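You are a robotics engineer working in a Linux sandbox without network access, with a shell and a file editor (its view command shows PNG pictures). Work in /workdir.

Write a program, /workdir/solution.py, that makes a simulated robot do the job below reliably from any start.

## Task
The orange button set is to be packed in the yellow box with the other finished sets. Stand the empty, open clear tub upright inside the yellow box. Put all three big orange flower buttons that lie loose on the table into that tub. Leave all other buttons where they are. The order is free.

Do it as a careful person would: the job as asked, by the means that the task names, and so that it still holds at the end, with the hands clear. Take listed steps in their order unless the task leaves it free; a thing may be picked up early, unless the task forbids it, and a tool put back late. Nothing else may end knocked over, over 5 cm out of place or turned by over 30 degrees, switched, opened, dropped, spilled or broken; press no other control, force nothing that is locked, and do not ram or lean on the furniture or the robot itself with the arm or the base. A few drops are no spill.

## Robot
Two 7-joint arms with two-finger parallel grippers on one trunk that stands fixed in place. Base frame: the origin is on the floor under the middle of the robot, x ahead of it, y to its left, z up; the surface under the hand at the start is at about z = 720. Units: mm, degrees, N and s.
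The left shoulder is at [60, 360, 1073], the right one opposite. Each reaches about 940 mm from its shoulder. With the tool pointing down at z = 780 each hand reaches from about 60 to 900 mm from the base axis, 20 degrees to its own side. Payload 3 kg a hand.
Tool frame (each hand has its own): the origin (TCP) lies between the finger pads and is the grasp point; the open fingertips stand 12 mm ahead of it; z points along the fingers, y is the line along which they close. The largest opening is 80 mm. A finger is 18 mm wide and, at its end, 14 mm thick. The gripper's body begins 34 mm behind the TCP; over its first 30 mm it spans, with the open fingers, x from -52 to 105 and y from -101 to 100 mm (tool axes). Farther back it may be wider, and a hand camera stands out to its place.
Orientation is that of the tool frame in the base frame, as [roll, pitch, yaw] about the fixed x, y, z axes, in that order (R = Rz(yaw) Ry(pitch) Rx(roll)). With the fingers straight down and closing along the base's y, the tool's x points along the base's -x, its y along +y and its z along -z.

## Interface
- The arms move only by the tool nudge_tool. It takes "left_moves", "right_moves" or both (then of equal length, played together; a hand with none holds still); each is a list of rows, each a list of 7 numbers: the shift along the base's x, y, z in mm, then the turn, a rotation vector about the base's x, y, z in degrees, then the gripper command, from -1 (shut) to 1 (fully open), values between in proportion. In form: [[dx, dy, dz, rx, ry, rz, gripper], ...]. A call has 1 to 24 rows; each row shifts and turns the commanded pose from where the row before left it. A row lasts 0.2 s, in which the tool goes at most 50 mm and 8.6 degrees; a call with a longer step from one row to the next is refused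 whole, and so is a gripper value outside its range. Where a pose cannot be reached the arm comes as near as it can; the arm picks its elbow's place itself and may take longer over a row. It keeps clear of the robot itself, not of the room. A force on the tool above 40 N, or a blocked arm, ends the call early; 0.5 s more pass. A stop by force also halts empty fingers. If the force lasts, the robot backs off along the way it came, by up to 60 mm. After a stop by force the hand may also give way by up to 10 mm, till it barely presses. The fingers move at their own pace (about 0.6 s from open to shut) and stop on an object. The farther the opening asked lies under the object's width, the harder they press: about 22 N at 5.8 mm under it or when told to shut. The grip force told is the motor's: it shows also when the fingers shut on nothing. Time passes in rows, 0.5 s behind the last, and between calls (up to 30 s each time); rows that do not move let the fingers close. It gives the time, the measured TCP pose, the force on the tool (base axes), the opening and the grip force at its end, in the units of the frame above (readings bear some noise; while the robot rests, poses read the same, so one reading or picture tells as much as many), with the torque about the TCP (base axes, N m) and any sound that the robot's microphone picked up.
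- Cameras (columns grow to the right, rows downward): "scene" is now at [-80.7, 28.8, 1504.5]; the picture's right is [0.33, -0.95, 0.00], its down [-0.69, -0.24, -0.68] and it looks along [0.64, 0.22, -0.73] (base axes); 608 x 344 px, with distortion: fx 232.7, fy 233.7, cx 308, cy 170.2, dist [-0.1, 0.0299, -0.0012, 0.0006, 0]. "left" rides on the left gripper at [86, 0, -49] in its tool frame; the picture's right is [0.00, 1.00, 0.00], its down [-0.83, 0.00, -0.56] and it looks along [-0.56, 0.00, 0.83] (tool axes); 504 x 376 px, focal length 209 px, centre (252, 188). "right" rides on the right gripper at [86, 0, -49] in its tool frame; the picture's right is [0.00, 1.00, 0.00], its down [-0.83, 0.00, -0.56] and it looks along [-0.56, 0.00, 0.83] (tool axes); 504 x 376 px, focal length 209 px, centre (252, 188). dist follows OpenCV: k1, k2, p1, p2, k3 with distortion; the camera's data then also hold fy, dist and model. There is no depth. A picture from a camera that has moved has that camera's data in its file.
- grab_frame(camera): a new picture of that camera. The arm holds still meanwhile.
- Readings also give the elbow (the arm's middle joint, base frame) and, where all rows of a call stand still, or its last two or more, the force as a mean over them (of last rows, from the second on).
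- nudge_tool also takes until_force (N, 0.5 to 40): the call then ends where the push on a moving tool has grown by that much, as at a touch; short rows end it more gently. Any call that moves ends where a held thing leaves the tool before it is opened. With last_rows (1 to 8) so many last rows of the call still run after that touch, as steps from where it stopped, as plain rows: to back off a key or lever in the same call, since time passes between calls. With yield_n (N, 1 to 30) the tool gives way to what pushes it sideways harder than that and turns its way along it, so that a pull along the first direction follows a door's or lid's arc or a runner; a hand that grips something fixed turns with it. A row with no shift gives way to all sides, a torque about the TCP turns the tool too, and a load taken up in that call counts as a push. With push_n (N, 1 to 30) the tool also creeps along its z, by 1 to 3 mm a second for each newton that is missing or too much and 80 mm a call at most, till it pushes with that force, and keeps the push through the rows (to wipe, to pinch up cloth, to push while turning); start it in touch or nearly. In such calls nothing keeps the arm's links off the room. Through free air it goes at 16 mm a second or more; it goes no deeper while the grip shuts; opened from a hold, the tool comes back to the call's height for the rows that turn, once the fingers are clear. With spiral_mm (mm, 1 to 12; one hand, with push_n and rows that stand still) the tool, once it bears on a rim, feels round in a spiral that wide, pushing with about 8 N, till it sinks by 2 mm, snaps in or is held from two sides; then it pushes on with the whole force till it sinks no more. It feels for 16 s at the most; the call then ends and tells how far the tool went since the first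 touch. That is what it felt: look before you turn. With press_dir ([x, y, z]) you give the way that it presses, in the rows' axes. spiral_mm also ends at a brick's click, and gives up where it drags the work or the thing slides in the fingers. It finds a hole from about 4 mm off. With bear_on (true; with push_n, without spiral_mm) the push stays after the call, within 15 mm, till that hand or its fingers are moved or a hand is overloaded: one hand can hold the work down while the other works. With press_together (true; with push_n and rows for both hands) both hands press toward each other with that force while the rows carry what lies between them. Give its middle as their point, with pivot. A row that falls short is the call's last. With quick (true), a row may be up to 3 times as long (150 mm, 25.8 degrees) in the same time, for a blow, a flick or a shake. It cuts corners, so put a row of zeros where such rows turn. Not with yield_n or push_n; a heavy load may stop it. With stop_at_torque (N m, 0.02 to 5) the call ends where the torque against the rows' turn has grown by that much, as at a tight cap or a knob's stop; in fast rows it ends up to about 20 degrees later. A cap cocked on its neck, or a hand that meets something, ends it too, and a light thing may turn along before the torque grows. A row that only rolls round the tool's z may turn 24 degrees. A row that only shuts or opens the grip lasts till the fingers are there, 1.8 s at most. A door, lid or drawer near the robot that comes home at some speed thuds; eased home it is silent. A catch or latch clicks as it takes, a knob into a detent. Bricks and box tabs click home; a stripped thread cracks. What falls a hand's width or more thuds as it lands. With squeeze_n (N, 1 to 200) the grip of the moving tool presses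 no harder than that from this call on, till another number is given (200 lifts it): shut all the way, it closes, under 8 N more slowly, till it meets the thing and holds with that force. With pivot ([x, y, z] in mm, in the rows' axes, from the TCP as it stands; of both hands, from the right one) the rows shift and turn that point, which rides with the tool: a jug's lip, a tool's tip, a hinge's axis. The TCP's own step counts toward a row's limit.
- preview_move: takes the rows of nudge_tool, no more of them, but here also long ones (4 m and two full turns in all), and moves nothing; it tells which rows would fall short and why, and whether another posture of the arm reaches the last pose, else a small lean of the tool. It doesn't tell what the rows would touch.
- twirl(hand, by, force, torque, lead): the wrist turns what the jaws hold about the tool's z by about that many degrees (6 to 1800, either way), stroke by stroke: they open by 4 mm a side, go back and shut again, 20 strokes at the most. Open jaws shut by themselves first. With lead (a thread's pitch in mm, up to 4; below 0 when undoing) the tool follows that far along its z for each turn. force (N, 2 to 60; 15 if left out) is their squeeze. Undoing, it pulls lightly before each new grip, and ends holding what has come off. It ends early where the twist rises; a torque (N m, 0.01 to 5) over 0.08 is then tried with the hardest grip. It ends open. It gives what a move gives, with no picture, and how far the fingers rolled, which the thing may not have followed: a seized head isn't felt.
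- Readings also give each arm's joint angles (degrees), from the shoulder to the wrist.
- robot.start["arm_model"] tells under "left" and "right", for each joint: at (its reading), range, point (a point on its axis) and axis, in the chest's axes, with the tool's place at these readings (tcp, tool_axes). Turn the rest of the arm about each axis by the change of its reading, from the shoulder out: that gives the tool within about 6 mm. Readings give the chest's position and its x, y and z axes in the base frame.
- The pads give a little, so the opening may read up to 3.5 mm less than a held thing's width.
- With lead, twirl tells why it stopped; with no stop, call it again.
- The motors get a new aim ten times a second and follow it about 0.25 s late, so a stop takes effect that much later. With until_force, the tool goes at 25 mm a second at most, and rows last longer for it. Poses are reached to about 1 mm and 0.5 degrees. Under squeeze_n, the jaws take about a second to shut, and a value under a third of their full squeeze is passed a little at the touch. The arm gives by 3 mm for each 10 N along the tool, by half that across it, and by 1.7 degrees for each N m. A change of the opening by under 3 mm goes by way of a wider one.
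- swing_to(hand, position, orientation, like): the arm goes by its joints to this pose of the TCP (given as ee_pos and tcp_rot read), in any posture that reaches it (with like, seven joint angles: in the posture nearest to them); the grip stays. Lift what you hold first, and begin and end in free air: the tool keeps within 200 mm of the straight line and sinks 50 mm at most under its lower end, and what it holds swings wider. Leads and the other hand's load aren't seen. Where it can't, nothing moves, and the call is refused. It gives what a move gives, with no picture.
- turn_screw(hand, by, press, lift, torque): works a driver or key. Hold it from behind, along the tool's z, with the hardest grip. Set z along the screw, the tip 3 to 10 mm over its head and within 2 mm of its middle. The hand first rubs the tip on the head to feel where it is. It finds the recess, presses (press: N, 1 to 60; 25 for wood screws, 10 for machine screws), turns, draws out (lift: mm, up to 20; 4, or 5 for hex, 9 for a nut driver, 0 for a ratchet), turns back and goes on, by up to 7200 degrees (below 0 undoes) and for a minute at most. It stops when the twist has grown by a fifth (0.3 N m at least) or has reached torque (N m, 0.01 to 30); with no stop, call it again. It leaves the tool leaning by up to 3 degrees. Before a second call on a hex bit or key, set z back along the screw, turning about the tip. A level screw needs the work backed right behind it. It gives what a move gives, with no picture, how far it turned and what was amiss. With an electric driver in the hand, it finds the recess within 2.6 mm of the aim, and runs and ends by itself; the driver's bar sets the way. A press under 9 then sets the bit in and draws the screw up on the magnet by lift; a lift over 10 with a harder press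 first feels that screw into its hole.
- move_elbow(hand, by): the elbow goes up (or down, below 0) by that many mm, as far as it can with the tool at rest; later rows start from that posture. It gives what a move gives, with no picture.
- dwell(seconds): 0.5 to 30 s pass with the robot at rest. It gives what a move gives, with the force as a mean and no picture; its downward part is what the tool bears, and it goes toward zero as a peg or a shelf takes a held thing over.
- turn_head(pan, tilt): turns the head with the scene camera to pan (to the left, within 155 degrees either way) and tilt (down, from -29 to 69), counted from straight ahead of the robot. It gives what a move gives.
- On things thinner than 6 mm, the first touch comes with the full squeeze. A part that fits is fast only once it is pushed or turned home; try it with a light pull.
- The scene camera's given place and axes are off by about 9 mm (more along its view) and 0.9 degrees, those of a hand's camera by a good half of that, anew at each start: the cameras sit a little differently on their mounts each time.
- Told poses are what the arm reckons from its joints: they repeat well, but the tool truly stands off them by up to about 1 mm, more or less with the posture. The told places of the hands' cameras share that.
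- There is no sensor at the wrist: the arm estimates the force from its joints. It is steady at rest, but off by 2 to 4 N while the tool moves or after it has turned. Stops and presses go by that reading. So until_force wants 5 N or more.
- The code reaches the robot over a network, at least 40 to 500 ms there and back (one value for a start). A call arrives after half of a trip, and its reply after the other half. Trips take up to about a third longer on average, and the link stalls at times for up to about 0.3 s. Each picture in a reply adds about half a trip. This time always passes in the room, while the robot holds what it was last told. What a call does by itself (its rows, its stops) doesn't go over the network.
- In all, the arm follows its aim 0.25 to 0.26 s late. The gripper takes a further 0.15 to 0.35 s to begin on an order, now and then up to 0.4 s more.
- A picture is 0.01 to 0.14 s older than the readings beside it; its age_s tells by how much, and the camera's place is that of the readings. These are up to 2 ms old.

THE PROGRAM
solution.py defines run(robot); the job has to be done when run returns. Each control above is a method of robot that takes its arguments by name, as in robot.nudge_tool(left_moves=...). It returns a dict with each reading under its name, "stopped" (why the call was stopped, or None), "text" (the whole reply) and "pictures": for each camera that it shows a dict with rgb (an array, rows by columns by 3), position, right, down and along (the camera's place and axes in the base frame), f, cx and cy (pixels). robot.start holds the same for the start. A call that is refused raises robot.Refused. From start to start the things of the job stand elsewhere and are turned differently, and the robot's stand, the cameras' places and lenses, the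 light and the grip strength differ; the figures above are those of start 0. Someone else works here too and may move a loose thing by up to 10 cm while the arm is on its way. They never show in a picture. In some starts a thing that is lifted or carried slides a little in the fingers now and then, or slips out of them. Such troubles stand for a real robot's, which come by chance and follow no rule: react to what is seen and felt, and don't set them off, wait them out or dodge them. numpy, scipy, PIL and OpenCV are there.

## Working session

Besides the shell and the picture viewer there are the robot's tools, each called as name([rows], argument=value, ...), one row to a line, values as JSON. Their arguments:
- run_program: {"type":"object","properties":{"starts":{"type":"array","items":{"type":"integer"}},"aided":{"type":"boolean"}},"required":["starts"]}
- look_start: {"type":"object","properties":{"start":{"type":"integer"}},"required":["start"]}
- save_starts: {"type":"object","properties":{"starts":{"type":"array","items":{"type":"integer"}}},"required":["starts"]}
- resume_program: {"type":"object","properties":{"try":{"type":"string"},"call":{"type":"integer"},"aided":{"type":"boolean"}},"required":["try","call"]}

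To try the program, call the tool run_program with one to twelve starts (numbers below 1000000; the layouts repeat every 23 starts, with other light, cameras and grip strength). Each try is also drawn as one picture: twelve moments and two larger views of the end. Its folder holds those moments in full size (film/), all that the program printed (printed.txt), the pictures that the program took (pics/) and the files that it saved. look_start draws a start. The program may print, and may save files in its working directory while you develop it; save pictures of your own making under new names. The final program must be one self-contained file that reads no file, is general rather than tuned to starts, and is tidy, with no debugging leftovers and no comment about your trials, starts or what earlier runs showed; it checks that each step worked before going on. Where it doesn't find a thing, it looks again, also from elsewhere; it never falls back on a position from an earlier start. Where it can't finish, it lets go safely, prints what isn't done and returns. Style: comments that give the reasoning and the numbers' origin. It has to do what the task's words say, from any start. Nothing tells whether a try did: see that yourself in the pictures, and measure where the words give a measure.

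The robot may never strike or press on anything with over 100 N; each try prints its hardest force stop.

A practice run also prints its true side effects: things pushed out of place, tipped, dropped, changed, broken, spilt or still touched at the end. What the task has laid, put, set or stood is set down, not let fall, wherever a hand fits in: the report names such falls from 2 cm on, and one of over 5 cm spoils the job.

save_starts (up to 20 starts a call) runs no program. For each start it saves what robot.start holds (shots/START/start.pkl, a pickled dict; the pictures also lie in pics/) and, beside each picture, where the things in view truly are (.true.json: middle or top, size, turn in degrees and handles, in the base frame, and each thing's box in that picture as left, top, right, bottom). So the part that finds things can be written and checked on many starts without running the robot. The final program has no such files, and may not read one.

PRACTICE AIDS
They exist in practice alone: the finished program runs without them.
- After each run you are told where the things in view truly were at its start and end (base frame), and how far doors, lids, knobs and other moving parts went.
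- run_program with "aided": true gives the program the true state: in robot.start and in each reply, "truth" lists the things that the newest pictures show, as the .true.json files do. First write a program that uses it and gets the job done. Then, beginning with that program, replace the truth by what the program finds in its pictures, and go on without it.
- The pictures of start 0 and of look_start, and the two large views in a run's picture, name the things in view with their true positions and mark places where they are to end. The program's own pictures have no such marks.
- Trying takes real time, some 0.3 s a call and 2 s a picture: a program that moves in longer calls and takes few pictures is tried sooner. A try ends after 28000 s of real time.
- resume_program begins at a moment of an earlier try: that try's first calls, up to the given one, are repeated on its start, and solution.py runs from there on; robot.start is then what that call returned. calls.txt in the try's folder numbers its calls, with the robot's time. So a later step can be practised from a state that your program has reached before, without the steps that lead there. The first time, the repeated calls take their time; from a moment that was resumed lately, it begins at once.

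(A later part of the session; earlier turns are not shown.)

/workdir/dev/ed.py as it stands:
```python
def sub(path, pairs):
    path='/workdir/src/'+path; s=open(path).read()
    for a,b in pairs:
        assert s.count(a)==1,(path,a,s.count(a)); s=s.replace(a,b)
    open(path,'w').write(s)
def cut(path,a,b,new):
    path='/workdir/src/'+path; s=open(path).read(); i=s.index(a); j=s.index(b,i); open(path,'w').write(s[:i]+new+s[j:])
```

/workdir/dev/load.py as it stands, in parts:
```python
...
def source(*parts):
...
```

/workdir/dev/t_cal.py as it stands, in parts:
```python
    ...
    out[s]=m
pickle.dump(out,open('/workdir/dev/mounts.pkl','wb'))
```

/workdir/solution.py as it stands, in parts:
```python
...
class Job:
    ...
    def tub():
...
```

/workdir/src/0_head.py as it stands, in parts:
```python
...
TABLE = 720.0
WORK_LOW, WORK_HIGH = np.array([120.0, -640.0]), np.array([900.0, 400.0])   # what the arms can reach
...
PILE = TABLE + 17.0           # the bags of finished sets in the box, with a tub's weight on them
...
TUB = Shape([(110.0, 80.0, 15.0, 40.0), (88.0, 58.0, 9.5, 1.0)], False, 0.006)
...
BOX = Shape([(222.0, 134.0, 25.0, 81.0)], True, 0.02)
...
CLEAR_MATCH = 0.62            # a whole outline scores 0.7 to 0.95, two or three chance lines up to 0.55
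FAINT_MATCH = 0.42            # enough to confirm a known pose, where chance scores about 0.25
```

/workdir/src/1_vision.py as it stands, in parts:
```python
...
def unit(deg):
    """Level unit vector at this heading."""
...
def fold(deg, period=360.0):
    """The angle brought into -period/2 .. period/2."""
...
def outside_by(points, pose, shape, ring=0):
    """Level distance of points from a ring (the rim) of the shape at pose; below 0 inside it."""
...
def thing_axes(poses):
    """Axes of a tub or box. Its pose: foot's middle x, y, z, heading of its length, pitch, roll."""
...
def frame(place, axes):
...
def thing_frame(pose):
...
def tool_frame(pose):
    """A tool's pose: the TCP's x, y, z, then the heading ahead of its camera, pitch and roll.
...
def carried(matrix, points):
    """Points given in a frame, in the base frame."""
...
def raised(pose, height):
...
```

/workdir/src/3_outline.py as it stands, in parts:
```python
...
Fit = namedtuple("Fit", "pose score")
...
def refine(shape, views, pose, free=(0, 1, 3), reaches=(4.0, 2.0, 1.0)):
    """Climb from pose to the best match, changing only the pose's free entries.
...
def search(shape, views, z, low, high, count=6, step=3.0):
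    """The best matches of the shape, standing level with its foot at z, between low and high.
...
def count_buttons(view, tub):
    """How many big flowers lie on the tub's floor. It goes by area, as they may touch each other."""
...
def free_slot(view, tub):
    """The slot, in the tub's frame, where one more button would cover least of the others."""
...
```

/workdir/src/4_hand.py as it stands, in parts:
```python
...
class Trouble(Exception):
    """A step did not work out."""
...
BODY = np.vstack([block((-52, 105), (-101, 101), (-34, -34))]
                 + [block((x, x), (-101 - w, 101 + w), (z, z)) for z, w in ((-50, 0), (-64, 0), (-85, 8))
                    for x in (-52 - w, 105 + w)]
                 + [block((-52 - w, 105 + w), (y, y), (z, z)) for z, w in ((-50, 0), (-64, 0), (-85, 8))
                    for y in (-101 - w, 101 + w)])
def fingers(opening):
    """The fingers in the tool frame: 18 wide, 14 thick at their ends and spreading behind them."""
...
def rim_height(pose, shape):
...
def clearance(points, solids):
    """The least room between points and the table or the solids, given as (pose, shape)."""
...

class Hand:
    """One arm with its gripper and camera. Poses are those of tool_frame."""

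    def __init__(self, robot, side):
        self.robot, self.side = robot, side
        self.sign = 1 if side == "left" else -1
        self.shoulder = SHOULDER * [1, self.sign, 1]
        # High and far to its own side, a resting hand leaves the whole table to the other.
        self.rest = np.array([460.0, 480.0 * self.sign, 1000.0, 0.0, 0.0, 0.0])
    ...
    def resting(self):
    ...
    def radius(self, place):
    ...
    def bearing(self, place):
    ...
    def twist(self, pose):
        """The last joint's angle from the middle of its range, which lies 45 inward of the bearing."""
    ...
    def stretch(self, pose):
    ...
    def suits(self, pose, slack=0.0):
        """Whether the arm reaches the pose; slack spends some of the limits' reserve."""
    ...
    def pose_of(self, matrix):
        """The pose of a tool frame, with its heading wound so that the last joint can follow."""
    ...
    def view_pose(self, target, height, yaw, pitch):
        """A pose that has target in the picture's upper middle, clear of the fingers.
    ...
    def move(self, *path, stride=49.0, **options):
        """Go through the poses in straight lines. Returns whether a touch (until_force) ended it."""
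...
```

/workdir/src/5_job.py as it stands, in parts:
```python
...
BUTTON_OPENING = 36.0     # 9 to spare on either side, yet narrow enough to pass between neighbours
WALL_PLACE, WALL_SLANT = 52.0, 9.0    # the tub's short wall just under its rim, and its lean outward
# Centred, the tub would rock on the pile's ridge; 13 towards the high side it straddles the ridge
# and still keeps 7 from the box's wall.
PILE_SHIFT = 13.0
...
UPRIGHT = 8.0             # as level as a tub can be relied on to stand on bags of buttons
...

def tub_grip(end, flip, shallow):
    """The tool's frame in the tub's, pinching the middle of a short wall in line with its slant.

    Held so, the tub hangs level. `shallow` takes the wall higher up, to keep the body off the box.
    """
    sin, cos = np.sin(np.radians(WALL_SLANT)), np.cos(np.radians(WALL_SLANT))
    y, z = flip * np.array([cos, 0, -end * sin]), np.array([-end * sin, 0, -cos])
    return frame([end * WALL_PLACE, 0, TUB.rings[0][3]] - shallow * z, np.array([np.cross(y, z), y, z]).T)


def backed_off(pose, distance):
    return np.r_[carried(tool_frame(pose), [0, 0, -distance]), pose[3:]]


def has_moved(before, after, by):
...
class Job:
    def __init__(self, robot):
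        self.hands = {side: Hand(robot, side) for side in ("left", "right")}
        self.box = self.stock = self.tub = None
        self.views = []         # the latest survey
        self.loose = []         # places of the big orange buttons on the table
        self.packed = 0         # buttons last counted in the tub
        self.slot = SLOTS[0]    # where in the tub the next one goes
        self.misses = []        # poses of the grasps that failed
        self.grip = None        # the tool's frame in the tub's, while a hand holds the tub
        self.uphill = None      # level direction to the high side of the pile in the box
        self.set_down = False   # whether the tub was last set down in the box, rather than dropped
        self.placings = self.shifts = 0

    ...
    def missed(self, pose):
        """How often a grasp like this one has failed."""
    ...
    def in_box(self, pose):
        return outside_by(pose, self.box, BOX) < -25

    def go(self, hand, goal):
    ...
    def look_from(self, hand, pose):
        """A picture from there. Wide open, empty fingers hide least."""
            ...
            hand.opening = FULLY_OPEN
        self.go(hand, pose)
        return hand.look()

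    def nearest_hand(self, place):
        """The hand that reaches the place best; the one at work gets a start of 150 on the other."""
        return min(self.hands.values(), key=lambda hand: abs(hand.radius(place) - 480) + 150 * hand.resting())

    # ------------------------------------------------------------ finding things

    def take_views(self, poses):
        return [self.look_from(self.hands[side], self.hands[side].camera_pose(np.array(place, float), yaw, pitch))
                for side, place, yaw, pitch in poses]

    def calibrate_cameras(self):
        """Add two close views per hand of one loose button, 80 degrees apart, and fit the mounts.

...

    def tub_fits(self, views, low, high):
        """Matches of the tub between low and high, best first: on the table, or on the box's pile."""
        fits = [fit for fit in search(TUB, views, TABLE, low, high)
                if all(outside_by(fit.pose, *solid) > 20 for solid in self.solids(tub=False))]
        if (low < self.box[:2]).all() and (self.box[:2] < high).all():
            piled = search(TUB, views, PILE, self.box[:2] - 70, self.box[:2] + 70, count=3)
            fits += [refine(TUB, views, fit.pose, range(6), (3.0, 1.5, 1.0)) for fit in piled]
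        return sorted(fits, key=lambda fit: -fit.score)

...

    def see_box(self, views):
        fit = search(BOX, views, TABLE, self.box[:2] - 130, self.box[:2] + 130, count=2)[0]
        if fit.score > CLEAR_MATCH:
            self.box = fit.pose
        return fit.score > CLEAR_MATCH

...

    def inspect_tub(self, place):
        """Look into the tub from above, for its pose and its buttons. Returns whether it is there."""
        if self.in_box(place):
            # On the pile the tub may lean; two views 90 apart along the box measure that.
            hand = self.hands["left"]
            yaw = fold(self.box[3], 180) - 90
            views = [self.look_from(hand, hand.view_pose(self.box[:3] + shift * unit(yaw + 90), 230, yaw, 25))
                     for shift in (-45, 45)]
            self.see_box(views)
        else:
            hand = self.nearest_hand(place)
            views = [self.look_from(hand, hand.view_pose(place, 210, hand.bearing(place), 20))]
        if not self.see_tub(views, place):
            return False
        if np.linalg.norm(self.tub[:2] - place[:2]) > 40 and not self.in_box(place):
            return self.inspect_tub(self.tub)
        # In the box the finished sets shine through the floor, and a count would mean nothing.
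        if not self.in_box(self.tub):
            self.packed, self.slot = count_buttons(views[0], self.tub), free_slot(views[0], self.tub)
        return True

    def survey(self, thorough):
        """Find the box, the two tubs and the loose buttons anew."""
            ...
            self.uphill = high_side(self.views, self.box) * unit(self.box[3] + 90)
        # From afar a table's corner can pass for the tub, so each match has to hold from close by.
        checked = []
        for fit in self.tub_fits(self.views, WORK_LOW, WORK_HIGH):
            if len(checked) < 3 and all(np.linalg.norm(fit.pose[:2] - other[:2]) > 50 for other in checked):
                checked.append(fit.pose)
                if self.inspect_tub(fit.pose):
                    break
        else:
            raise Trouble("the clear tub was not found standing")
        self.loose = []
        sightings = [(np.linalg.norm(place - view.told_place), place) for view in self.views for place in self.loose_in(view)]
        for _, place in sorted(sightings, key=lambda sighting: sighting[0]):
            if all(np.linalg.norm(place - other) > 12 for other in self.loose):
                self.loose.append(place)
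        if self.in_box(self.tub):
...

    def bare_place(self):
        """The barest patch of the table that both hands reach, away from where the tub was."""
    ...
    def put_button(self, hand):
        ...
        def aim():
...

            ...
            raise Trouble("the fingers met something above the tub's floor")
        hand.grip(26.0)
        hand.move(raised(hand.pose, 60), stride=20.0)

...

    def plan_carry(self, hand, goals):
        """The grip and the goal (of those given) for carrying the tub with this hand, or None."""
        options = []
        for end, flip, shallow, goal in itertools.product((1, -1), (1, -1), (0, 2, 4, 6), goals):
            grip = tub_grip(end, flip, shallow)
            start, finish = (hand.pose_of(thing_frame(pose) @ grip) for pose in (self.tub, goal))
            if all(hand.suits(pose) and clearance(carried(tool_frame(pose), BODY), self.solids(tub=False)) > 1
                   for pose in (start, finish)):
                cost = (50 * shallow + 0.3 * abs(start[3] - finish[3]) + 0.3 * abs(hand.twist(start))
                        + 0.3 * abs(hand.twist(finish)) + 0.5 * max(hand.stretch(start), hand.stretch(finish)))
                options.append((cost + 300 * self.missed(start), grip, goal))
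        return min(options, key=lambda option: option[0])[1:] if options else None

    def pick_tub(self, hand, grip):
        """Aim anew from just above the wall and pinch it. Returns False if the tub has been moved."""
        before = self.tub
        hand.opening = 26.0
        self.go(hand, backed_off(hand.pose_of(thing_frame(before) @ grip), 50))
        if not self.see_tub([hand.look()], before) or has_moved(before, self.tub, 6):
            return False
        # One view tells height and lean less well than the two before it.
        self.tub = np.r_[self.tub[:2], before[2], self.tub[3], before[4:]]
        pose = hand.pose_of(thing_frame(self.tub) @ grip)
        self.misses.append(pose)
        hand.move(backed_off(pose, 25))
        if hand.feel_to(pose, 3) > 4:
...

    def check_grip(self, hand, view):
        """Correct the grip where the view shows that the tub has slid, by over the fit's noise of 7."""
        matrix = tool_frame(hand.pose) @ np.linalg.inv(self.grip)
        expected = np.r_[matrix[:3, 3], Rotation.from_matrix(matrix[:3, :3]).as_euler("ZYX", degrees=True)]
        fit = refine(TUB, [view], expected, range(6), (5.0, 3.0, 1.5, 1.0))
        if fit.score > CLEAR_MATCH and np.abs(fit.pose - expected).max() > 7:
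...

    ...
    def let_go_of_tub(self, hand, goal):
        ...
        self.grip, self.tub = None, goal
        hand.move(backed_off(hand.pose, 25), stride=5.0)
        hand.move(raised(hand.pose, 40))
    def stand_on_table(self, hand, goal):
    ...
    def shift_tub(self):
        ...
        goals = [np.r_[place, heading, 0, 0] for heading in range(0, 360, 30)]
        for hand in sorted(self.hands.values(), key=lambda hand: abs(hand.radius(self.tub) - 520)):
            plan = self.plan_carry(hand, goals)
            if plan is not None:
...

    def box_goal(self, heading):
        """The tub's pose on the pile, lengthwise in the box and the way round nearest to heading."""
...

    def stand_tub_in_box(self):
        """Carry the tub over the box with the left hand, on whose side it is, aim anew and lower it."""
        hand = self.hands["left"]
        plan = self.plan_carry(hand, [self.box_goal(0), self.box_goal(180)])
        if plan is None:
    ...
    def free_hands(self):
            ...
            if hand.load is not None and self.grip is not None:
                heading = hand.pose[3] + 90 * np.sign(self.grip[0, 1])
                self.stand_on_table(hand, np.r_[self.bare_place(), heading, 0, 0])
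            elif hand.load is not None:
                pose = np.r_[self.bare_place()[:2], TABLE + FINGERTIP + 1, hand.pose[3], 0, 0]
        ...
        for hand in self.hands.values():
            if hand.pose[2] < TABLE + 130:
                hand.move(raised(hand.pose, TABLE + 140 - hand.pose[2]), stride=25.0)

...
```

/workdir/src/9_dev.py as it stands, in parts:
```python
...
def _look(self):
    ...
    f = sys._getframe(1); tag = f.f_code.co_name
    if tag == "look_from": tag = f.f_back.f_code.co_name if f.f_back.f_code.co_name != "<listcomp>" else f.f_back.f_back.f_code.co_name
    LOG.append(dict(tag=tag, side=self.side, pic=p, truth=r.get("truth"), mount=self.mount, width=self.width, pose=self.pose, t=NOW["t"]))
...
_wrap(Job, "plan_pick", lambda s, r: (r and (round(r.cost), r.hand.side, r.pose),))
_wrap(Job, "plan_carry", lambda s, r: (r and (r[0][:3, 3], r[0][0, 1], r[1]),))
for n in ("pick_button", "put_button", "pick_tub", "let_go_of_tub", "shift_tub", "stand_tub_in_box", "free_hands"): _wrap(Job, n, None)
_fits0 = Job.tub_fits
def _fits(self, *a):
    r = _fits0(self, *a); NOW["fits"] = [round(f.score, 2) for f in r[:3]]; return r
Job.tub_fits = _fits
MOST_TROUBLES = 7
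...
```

View /tmp/a.png

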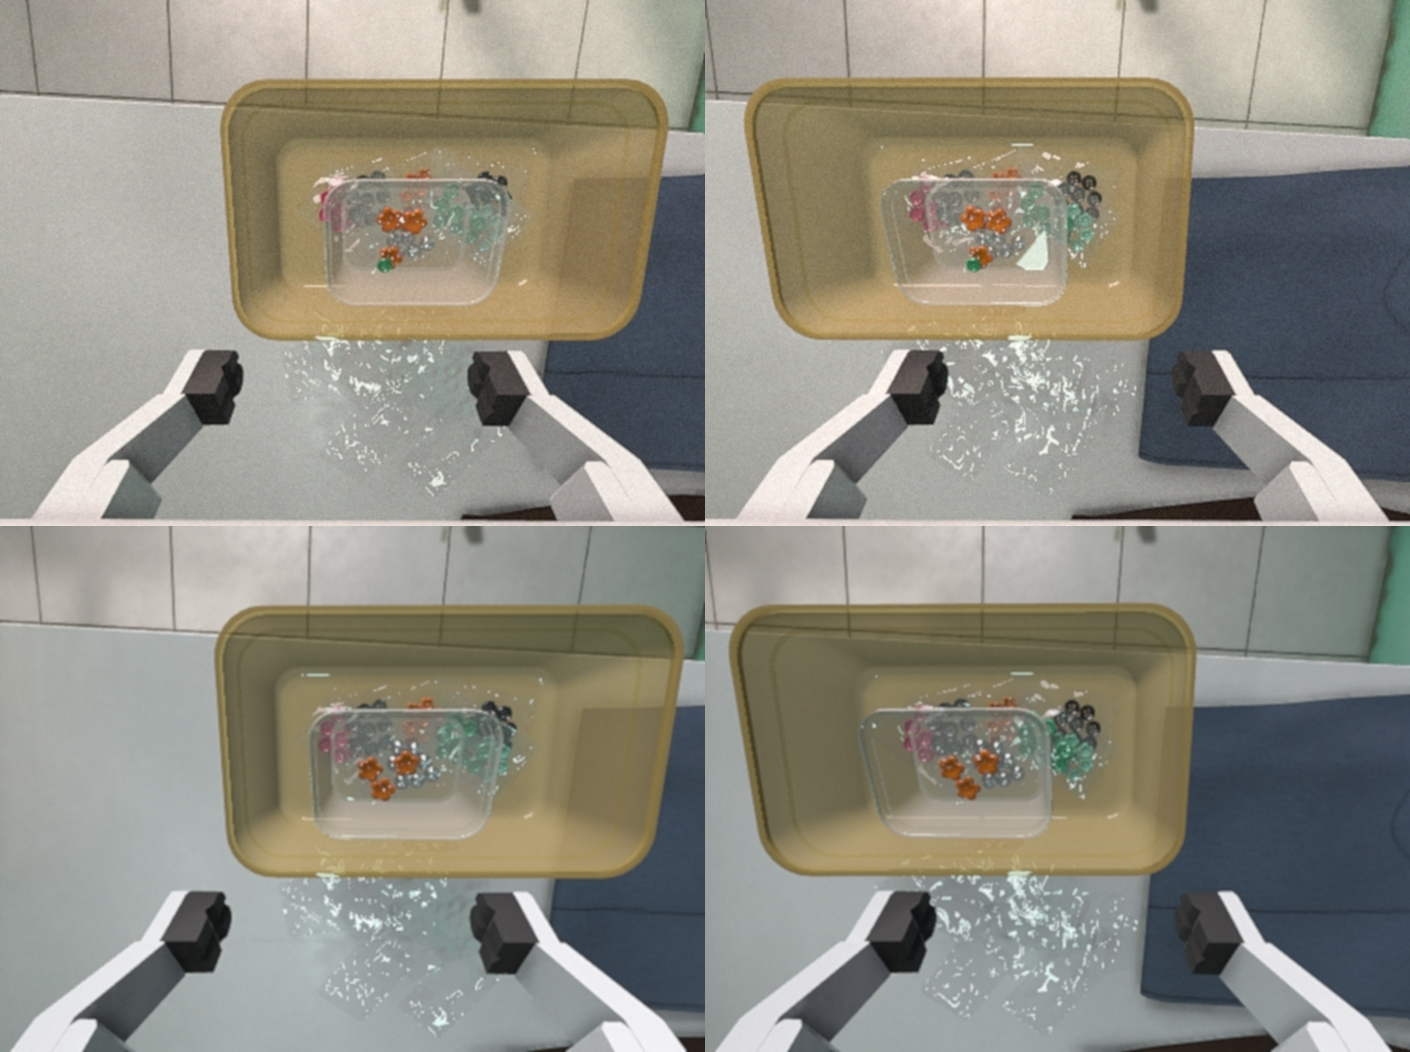

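```bash
cd /workdir/dev; cat > /tmp/e3.py <<'EOF'
import sys; sys.path.insert(0,'/workdir/dev')
from ed import *
sub('0_head.py', [('''FAINT_MATCH =''','''PAIR_MATCH = 0.55             # in two views from different places, chance lines seldom agree
FAINT_MATCH =''')])
sub('4_hand.py', [('''class Hand:''','''def meets_wall(points, solids):
    """Whether any point is at a solid's wall, which stands from its rim to 9 inside it, or within 2."""
    return any(((np.abs(outside_by(points, *solid) + 4.5) < 6.5) & (points[:, 2] < rim_height(*solid) + 2)).any()
               for solid in solids)


class Hand:''')])
cut('5_job.py','WALL_PLACE, WALL_SLANT','# Centred, the tub','''WALL_OPENING = 26.0       # 12 to spare on either side of the tub's wall
WALL_INSET, WALL_SLANT = 3.0, 9.0    # the wall stands this far inside the rim's edge, and leans outward
''')
cut('5_job.py','def tub_grip','def backed_off','''def tub_grip(wall, flip, depth):
    """The tool's frame in the tub's, pinching the middle of a wall in line with its slant.

    Held so, the tub hangs level. wall is the heading that the wall faces, flip (1 or -1) the way
    round of the hand, and depth how far the TCP is under the rim.
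    """
    length, width, _, height = TUB.rings[0]
    out, up = unit(wall), np.array([0.0, 0.0, 1.0])
    sin, cos = np.sin(np.radians(WALL_SLANT)), np.cos(np.radians(WALL_SLANT))
    y, z = flip * (cos * out - sin * up), -sin * out - cos * up
    place = ((width if wall % 180 else length) / 2 - WALL_INSET) * out + height * up + depth * z
    return frame(place, np.array([np.cross(y, z), y, z]).T)


''')
cut('5_job.py','    def nearest_hand','    # ------------------------------------------------------------ finding things','''    def hands_for(self, place):
        """The hands, best first. They work at ease 400 to 560 from the shoulder; a change costs time."""
        return sorted(self.hands.values(), key=lambda hand: max(
            0, 3 * (hand.radius(place) - 560), 400 - hand.radius(place)) + 100 * hand.resting())

''')
cut('5_job.py','    def tub_fits','    def see_box','''    def table_fits(self, views, low, high):
        """Matches of the tub standing on the table between low and high, best first."""
        return [fit for fit in search(TUB, views, TABLE, low, high)
                if all(outside_by(fit.pose, *solid) > 20 for solid in self.solids(tub=False))]

    def box_fits(self, views):
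        """Matches of the tub, which may lean there, on the pile or, after a slip, on the box's rim."""
        levels = ((PILE, 70), (rim_height(self.box, BOX), 130))
        fits = [refine(TUB, views, fit.pose, range(6), (3.0, 1.5, 1.0)) for z, reach in levels
                for fit in search(TUB, views, z, self.box[:2] - reach, self.box[:2] + reach, count=3)]
        return [fit for fit in fits if outside_by(fit.pose, self.box, BOX) < 20]

    def see_tub(self, views, place):
        """Take the tub's pose from close views, if they show it within 130 of the pose `place`."""
        fits = self.table_fits(views, place[:2] - 130, place[:2] + 130)
        if self.at_box(place):
            fits += self.box_fits(views)
        if not fits:
            return False
        pose, score = max(fits, key=lambda fit: fit.score)
        known = self.tub is not None and not has_moved(self.tub, pose, 4)
        if score < (FAINT_MATCH if known else PAIR_MATCH if len(views) > 1 else CLEAR_MATCH):
            return False
        # The tub looks the same both ways round; keep to the way that slots and grips were chosen for.
        if abs(fold(pose[3] - place[3])) > 90:
            pose = np.r_[pose[:3], pose[3] + 180, -pose[4:]]
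        self.tub = pose
        return True

''')
cut('5_job.py','    def inspect_tub','    def survey','''    def tub_views(self, place):
        """Views from above. Only two tell a leaning tub's lean, or a tub from the floor's tiles."""
        if self.at_box(place):
            hand, yaw = self.hands["left"], fold(self.box[3], 180) - 90
            targets = [self.box[:3] + 15 * unit(yaw) + shift * unit(yaw + 90) for shift in (-45, 45)]
            return [self.look_from(hand, hand.view_pose(target, 245, yaw, 25)) for target in targets]
        stances = [(0, 20)] + [(35, 5)] * (self.tub is None)
        for hand in self.hands_for(place):
            poses = [hand.view_pose(place, 210 + turn, hand.bearing(place) + turn, pitch) for turn, pitch in stances]
            if all(hand.suits(pose) for pose in poses):
                return [self.look_from(hand, pose) for pose in poses]
        return []

    def inspect_tub(self, place):
        """Look into the tub, for its pose and its buttons. Returns whether it is at or near place."""
        for _ in range(3):
            views = self.tub_views(place)
            if views and self.at_box(place):
                self.see_box(views)
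            if not views or not self.see_tub(views, place):
                return False
            if np.linalg.norm(self.tub[:2] - place[:2]) < 40 or self.at_box(self.tub):
                break
            place = self.tub
        if not self.in_box(self.tub):
            # Only here does a count mean anything: in the box the finished sets shine through.
            self.packed, self.slot = count_buttons(views[0], self.tub), free_slot(views[0], self.tub)
        elif abs(self.tub[5]) > UPRIGHT:
            # A tub that leans to one side shows better than the colours where the pile is high.
            self.uphill = -thing_axes(self.tub)[:, 2]
        return True

''')
cut('5_job.py','        # From afar a table','        self.loose = []\n        sightings','''        # From afar a table's corner can pass for the tub, so each match has to hold from close by.
        # The box is looked into after the clear matches and before the doubtful ones.
        fits = self.table_fits(self.views, WORK_LOW, WORK_HIGH) + [Fit(self.box, CLEAR_MATCH)]
        checked = []
        for pose, _ in sorted(fits, key=lambda fit: -fit.score):
            if all(np.linalg.norm(pose[:2] - other[:2]) > 50 for other in checked):
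                checked.append(pose)
                self.tub = None
                if self.inspect_tub(pose):
                    break
        else:
            self.tub = None
            raise Trouble("the clear tub was not found standing")
''')
cut('5_job.py','    def plan_carry','    def pick_tub','''    def plan_carry(self, hand, goals):
        """The grip and the goal (of those given) for carrying the tub with this hand, or None.

        The deepest pinch that keeps the hand off the box is best, as it outlasts a slide. A short
        wall leaves the fingers more room in the box, so a long one is for an awkward tub only.
        """
        def fits(pose):
            matrix, solids = tool_frame(pose), self.solids(tub=False)
            return (hand.suits(pose) and clearance(carried(matrix, BODY), solids) > 1
                    and not meets_wall(carried(matrix, fingers(WALL_OPENING)), solids))

        options = []
        for wall, flip, depth in itertools.product((0, 90, 180, 270), (1, -1), (8, 6, 4, 2, 0, -2, -4)):
            grip = tub_grip(wall, flip, depth)
            start = hand.pose_of(thing_frame(self.tub) @ grip)
            for goal in goals if fits(start) else []:
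                finish = hand.pose_of(thing_frame(goal) @ grip)
                if fits(finish):
                    cost = (3 * (wall % 180) - 40 * depth + 300 * self.missed(start) + 0.3 * abs(start[3] - finish[3])
                            + sum(0.3 * abs(hand.twist(pose)) + 0.25 * hand.stretch(pose) for pose in (start, finish)))
                    options.append((cost, grip, goal))
        return min(options, key=lambda option: option[0])[1:] if options else None

''')
cut('5_job.py','    def box_goal','    def stand_tub_in_box','''    def box_goals(self):
        """Poses for letting go of the tub 3 above the pile, lengthwise in the box, either way round.

        With the held end 3 degrees up, the hand's body clears the box's rim by 8 more.
        """
        across = unit(self.box[3] + 90)
        place = self.box[:2] + PILE_SHIFT * np.sign(across @ self.uphill) * across[:2]
        return [np.r_[place, PILE + 3 + 0.5 * abs(pitch), self.box[3] + turn, pitch, 0]
                for turn in (0, 180) for pitch in (0, -3, 3)]

''')
sub('5_job.py', [
('''        return outside_by(pose, self.box, BOX) < -25
''','''        return outside_by(pose, self.box, BOX) < -25 and pose[2] < PILE + 35

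    def at_box(self, pose):
        """Whether a tub at pose is in the box or on its rim; beside it, its middle is 30 away."""
        return outside_by(pose, self.box, BOX) < 20
'''),
('''[self.box_goal(0), self.box_goal(180)]''','''self.box_goals()'''),
('''        hand.opening = 26.0
        self.go(hand, backed_off(hand.pose_of(thing_frame(before) @ grip), 50))''','''        hand.opening = WALL_OPENING
        self.go(hand, backed_off(hand.pose_of(thing_frame(before) @ grip), 58))'''),
('''hand.move(backed_off(pose, 25))''','''hand.move(backed_off(pose, 32))'''),
('''            hand.grip(26.0)
            raise Trouble("the fingers did not get hold of the tub's wall")''','''            hand.grip(WALL_OPENING)
            raise Trouble("the fingers did not get hold of the tub's wall")'''),
('''backed_off(hand.pose, 25), stride=5.0''','''backed_off(hand.pose, 33), stride=5.0'''),
('''        for hand in sorted(self.hands.values(), key=lambda hand: abs(hand.radius(self.tub) - 520)):
''','''        for hand in self.hands_for(self.tub):
'''),
('''                heading = hand.pose[3] + 90 * np.sign(self.grip[0, 1])
                self.stand_on_table(hand, np.r_[self.bare_place(), heading, 0, 0])
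''','''                self.stand_on_table(hand, np.r_[self.bare_place(), self.held_pose(hand)[3], 0, 0])
'''),
('''    def check_grip(self, hand, view):
''','''    def held_pose(self, hand):
        matrix = tool_frame(hand.pose) @ np.linalg.inv(self.grip)
        return np.r_[matrix[:3, 3], Rotation.from_matrix(matrix[:3, :3]).as_euler("ZYX", degrees=True)]

    def check_grip(self, hand, view):
'''),
('''        matrix = tool_frame(hand.pose) @ np.linalg.inv(self.grip)
        expected = np.r_[matrix[:3, 3], Rotation.from_matrix(matrix[:3, :3]).as_euler("ZYX", degrees=True)]
        fit = refine''','''        expected = self.held_pose(hand)
        fit = refine'''),
('''            if hand.pose[2] < TABLE + 130:
                hand.move(raised(hand.pose, TABLE + 140 - hand.pose[2]), stride=25.0)''','''            # 190 clears even a tub that has slipped onto the box's rim.
            if hand.pose[2] < TABLE + 180:
                hand.move(raised(hand.pose, TABLE + 190 - hand.pose[2]), stride=25.0)'''),
])
sub('9_dev.py', [('''_fits0 = Job.tub_fits
def _fits(self, *a):
    r = _fits0(self, *a); NOW["fits"] = [round(f.score, 2) for f in r[:3]]; return r
Job.tub_fits = _fits''','''_fits0 = Job.table_fits; _bfits0 = Job.box_fits
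def _fits(self, *a):
    r = _fits0(self, *a); NOW["fits"] = [round(f.score, 2) for f in r[:3]]; return r
def _bfits(self, *a):
    r = _bfits0(self, *a); NOW["fits"] += ["box"] + sorted([round(f.score, 2) for f in r])[::-1][:4]; return r
Job.table_fits = _fits; Job.box_fits = _bfits'''),
('''(r[0][:3, 3], r[0][0, 1], r[1])''','''(r[0][:3, 3], r[1])'''),
('''if tag == "look_from": tag = f.f_back.f_code.co_name if f.f_back.f_code.co_name != "<listcomp>" else f.f_back.f_back.f_code.co_name''','''if tag == "look_from": tag = f.f_back.f_code.co_name.replace("tub_views", "inspect_tub")''')])
EOF
python3 /tmp/e3.py; ./build.sh src/9_dev.py src/9_drop.py; cat > t_carry.py <<'EOF'
from load import *
import types, time
np.set_printoptions(suppress=True, precision=1)
g=source('0_head','1_vision','2_calib','3_outline','4_hand','5_job'); globals().update(g)
start=pickle.load(open('/workdir/shots/0/start.pkl','rb'))
job=Job(types.SimpleNamespace(start=start)); h=job.hands['left']
def go(name,box,tub,up=1):
    job.box=np.r_[box[:2],720,box[2],0,0]; job.tub=np.array(tub,float); job.uphill=np.array([0,up,0.]); t=time.time()
    p=job.plan_carry(h,job.box_goals())
    if p is None: 
        q=[job.plan_carry(x,[np.r_[420,-20,720,k,0,0] for k in range(0,360,30)]) for x in job.hands.values()]
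        print(name,None,[x and x[0][:3,3] for x in q],round(time.time()-t,1)); return
    print(name,p[0][:3,3],p[1],'start',h.pose_of(thing_frame(job.tub)@p[0]),'end',h.pose_of(thing_frame(p[1])@p[0]),round(time.time()-t,1))
go('0',(642,171,4),(369,-98,720,99,0,0)); go('3',(590,170,4),(362,68,720,-19,0,0),-1); go('8',(718,154,3),(370,-137,720,-3,0,0)); go('9',(668,104,3),(545,-214,720,-39,0,0))
go('13',(618,204,3),(257,5,720,-27,0,0)); go('14',(645,124,3),(282,-161,720,69,0,0),-1)
go('beside',(671,176,2),(660,72,720,1,0,0)); go('lean12',(668,154,3),(654,144.4,735.4,4,-2.5,13.7)); go('lean16',(618,204,3),(612.6,195,735,3.3,.4,12.6)); go('rim',(668,154,3),(611,89.4,803,162.7,0,0))
go('inbox',(668,154,3),(668,167,736,3,1,-2)); go('inboxflip',(668,154,3),(668,141,736,3,1,2),-1); go('inbox low',(668,154,3),(700,160,730,3,8,5))
EOF
python3 t_carry.py
```

```text
1348 solution.py
0 [50.7  0.  32.1] [641.1 184.  741.5 184.   -3.    0. ] start [ 361.1  -47.9  752.1 -171.     0.    -9. ] end [592.2 180.6 776.2 -86.    0.   -6. ] 0.2
3 [-50.7   0.   32.1] [590.9 157.  741.5   4.    3.    0. ] start [ 314.    84.5  752.1 -109.     0.    -9. ] end [542.  153.6 776.2 -86.    0.   -6. ] 0.2
8 [-50.7   0.   32.1] [717.3 167.  741.5   3.    3.    0. ] start [ 319.3 -134.3  752.1  -93.     0.    -9. ] end [668.4 164.4 776.2 -87.    0.   -6. ] 0.2
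9 [-50.7   0.   32.1] [667.3 117.  741.5   3.    3.    0. ] start [ 505.6 -182.1  752.1 -129.     0.    -9. ] end [618.4 114.4 776.2 -87.    0.   -6. ] 0.2
13 [-50.7   0.   32.1] [617.3 217.  741.5   3.    3.    0. ] start [ 211.8   28.   752.1 -117.    -0.    -9. ] end [568.4 214.4 776.2 -87.    0.   -6. ] 0.2
14 [50.7  0.  32.1] [645.7 111.  741.5 183.   -3.    0. ] start [ 300.2 -113.6  752.1 -201.     0.    -9. ] end [596.7 108.5 776.2 -87.    0.   -6. ] 0.2
beside None [array([ -0. , -36.7,  38. ]), array([ -0. , -36.7,  38. ])] 0.3
lean12 None [array([ 0. , 36.1, 34.1]), array([ 0. , 36.1, 34.1])] 0.4
lean16 None [array([ 0., 37., 40.]), None] 0.2
rim [50.7  0.  32.1] [667.3 167.  741.5 183.   -3.    0. ] start [ 562.5  104.5  835.1 -107.3    0.    -9. ] end [618.4 164.4 776.2 -87.    0.   -6. ] 0.3
inbox [-52.3   0.   42. ] [667.3 167.  741.5   3.   -3.    0. ] start [616.4 165.8 778.9 -87.   -2.   -8. ] end [613.  164.1 780.7 -87.    0.  -12. ] 0.0
inboxflip [-52.3   0.   42. ] [668.7 141.  741.5   3.   -3.    0. ] start [616.6 136.8 778.9 -87.    2.   -8. ] end [614.3 138.2 780.7 -87.    0.  -12. ] 0.0
inbox low [-51.7   0.   38. ] [667.3 167.  740.    3.    0.    0. ] start [654.3 154.3 774.7 -87.7   5.   -1. ] end [615.7 164.3 778.  -87.    0.   -9. ] 0.0
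```

```bash
cd /workdir; ls; ls src dev backup; wc -l src/*; cat dev/build.sh
```

```text
__pycache__
backup
dev
pics
runs
shots
solution.py
src
start0
backup:
v017.py

dev:
a.png
b.png
build.sh
collect.py
ed.py
exp1.py
exp_place.py
geo.py
last.py
lib0.py
load.py
m0.png
m1.png
m2.png
mk.sh
ml.py
mont.py
mounts.pkl
mp.py
nt.sh
pile.py
show.py
summ.py
t_box.py
t_cal.py
t_carry.py
t_lean.py
t_look.py
t_mix.py
t_out.py
t_plan.py
t_prof.py
t_scene.py
t_spots.py
z.png
z.py

src:
0_head.py
1_vision.py
2_calib.py
3_outline.py
4_hand.py
5_job.py
9_dev.py
9_drop.py
   53 src/0_head.py
  234 src/1_vision.py
   37 src/2_calib.py
  147 src/3_outline.py
  210 src/4_hand.py
  597 src/5_job.py
   53 src/9_dev.py
   17 src/9_drop.py
 1348 total
#!/bin/sh
cd /workdir; cat src/[0-5]_*.py "$@" > solution.py; python3 -m py_compile solution.py && wc -l solution.py
```

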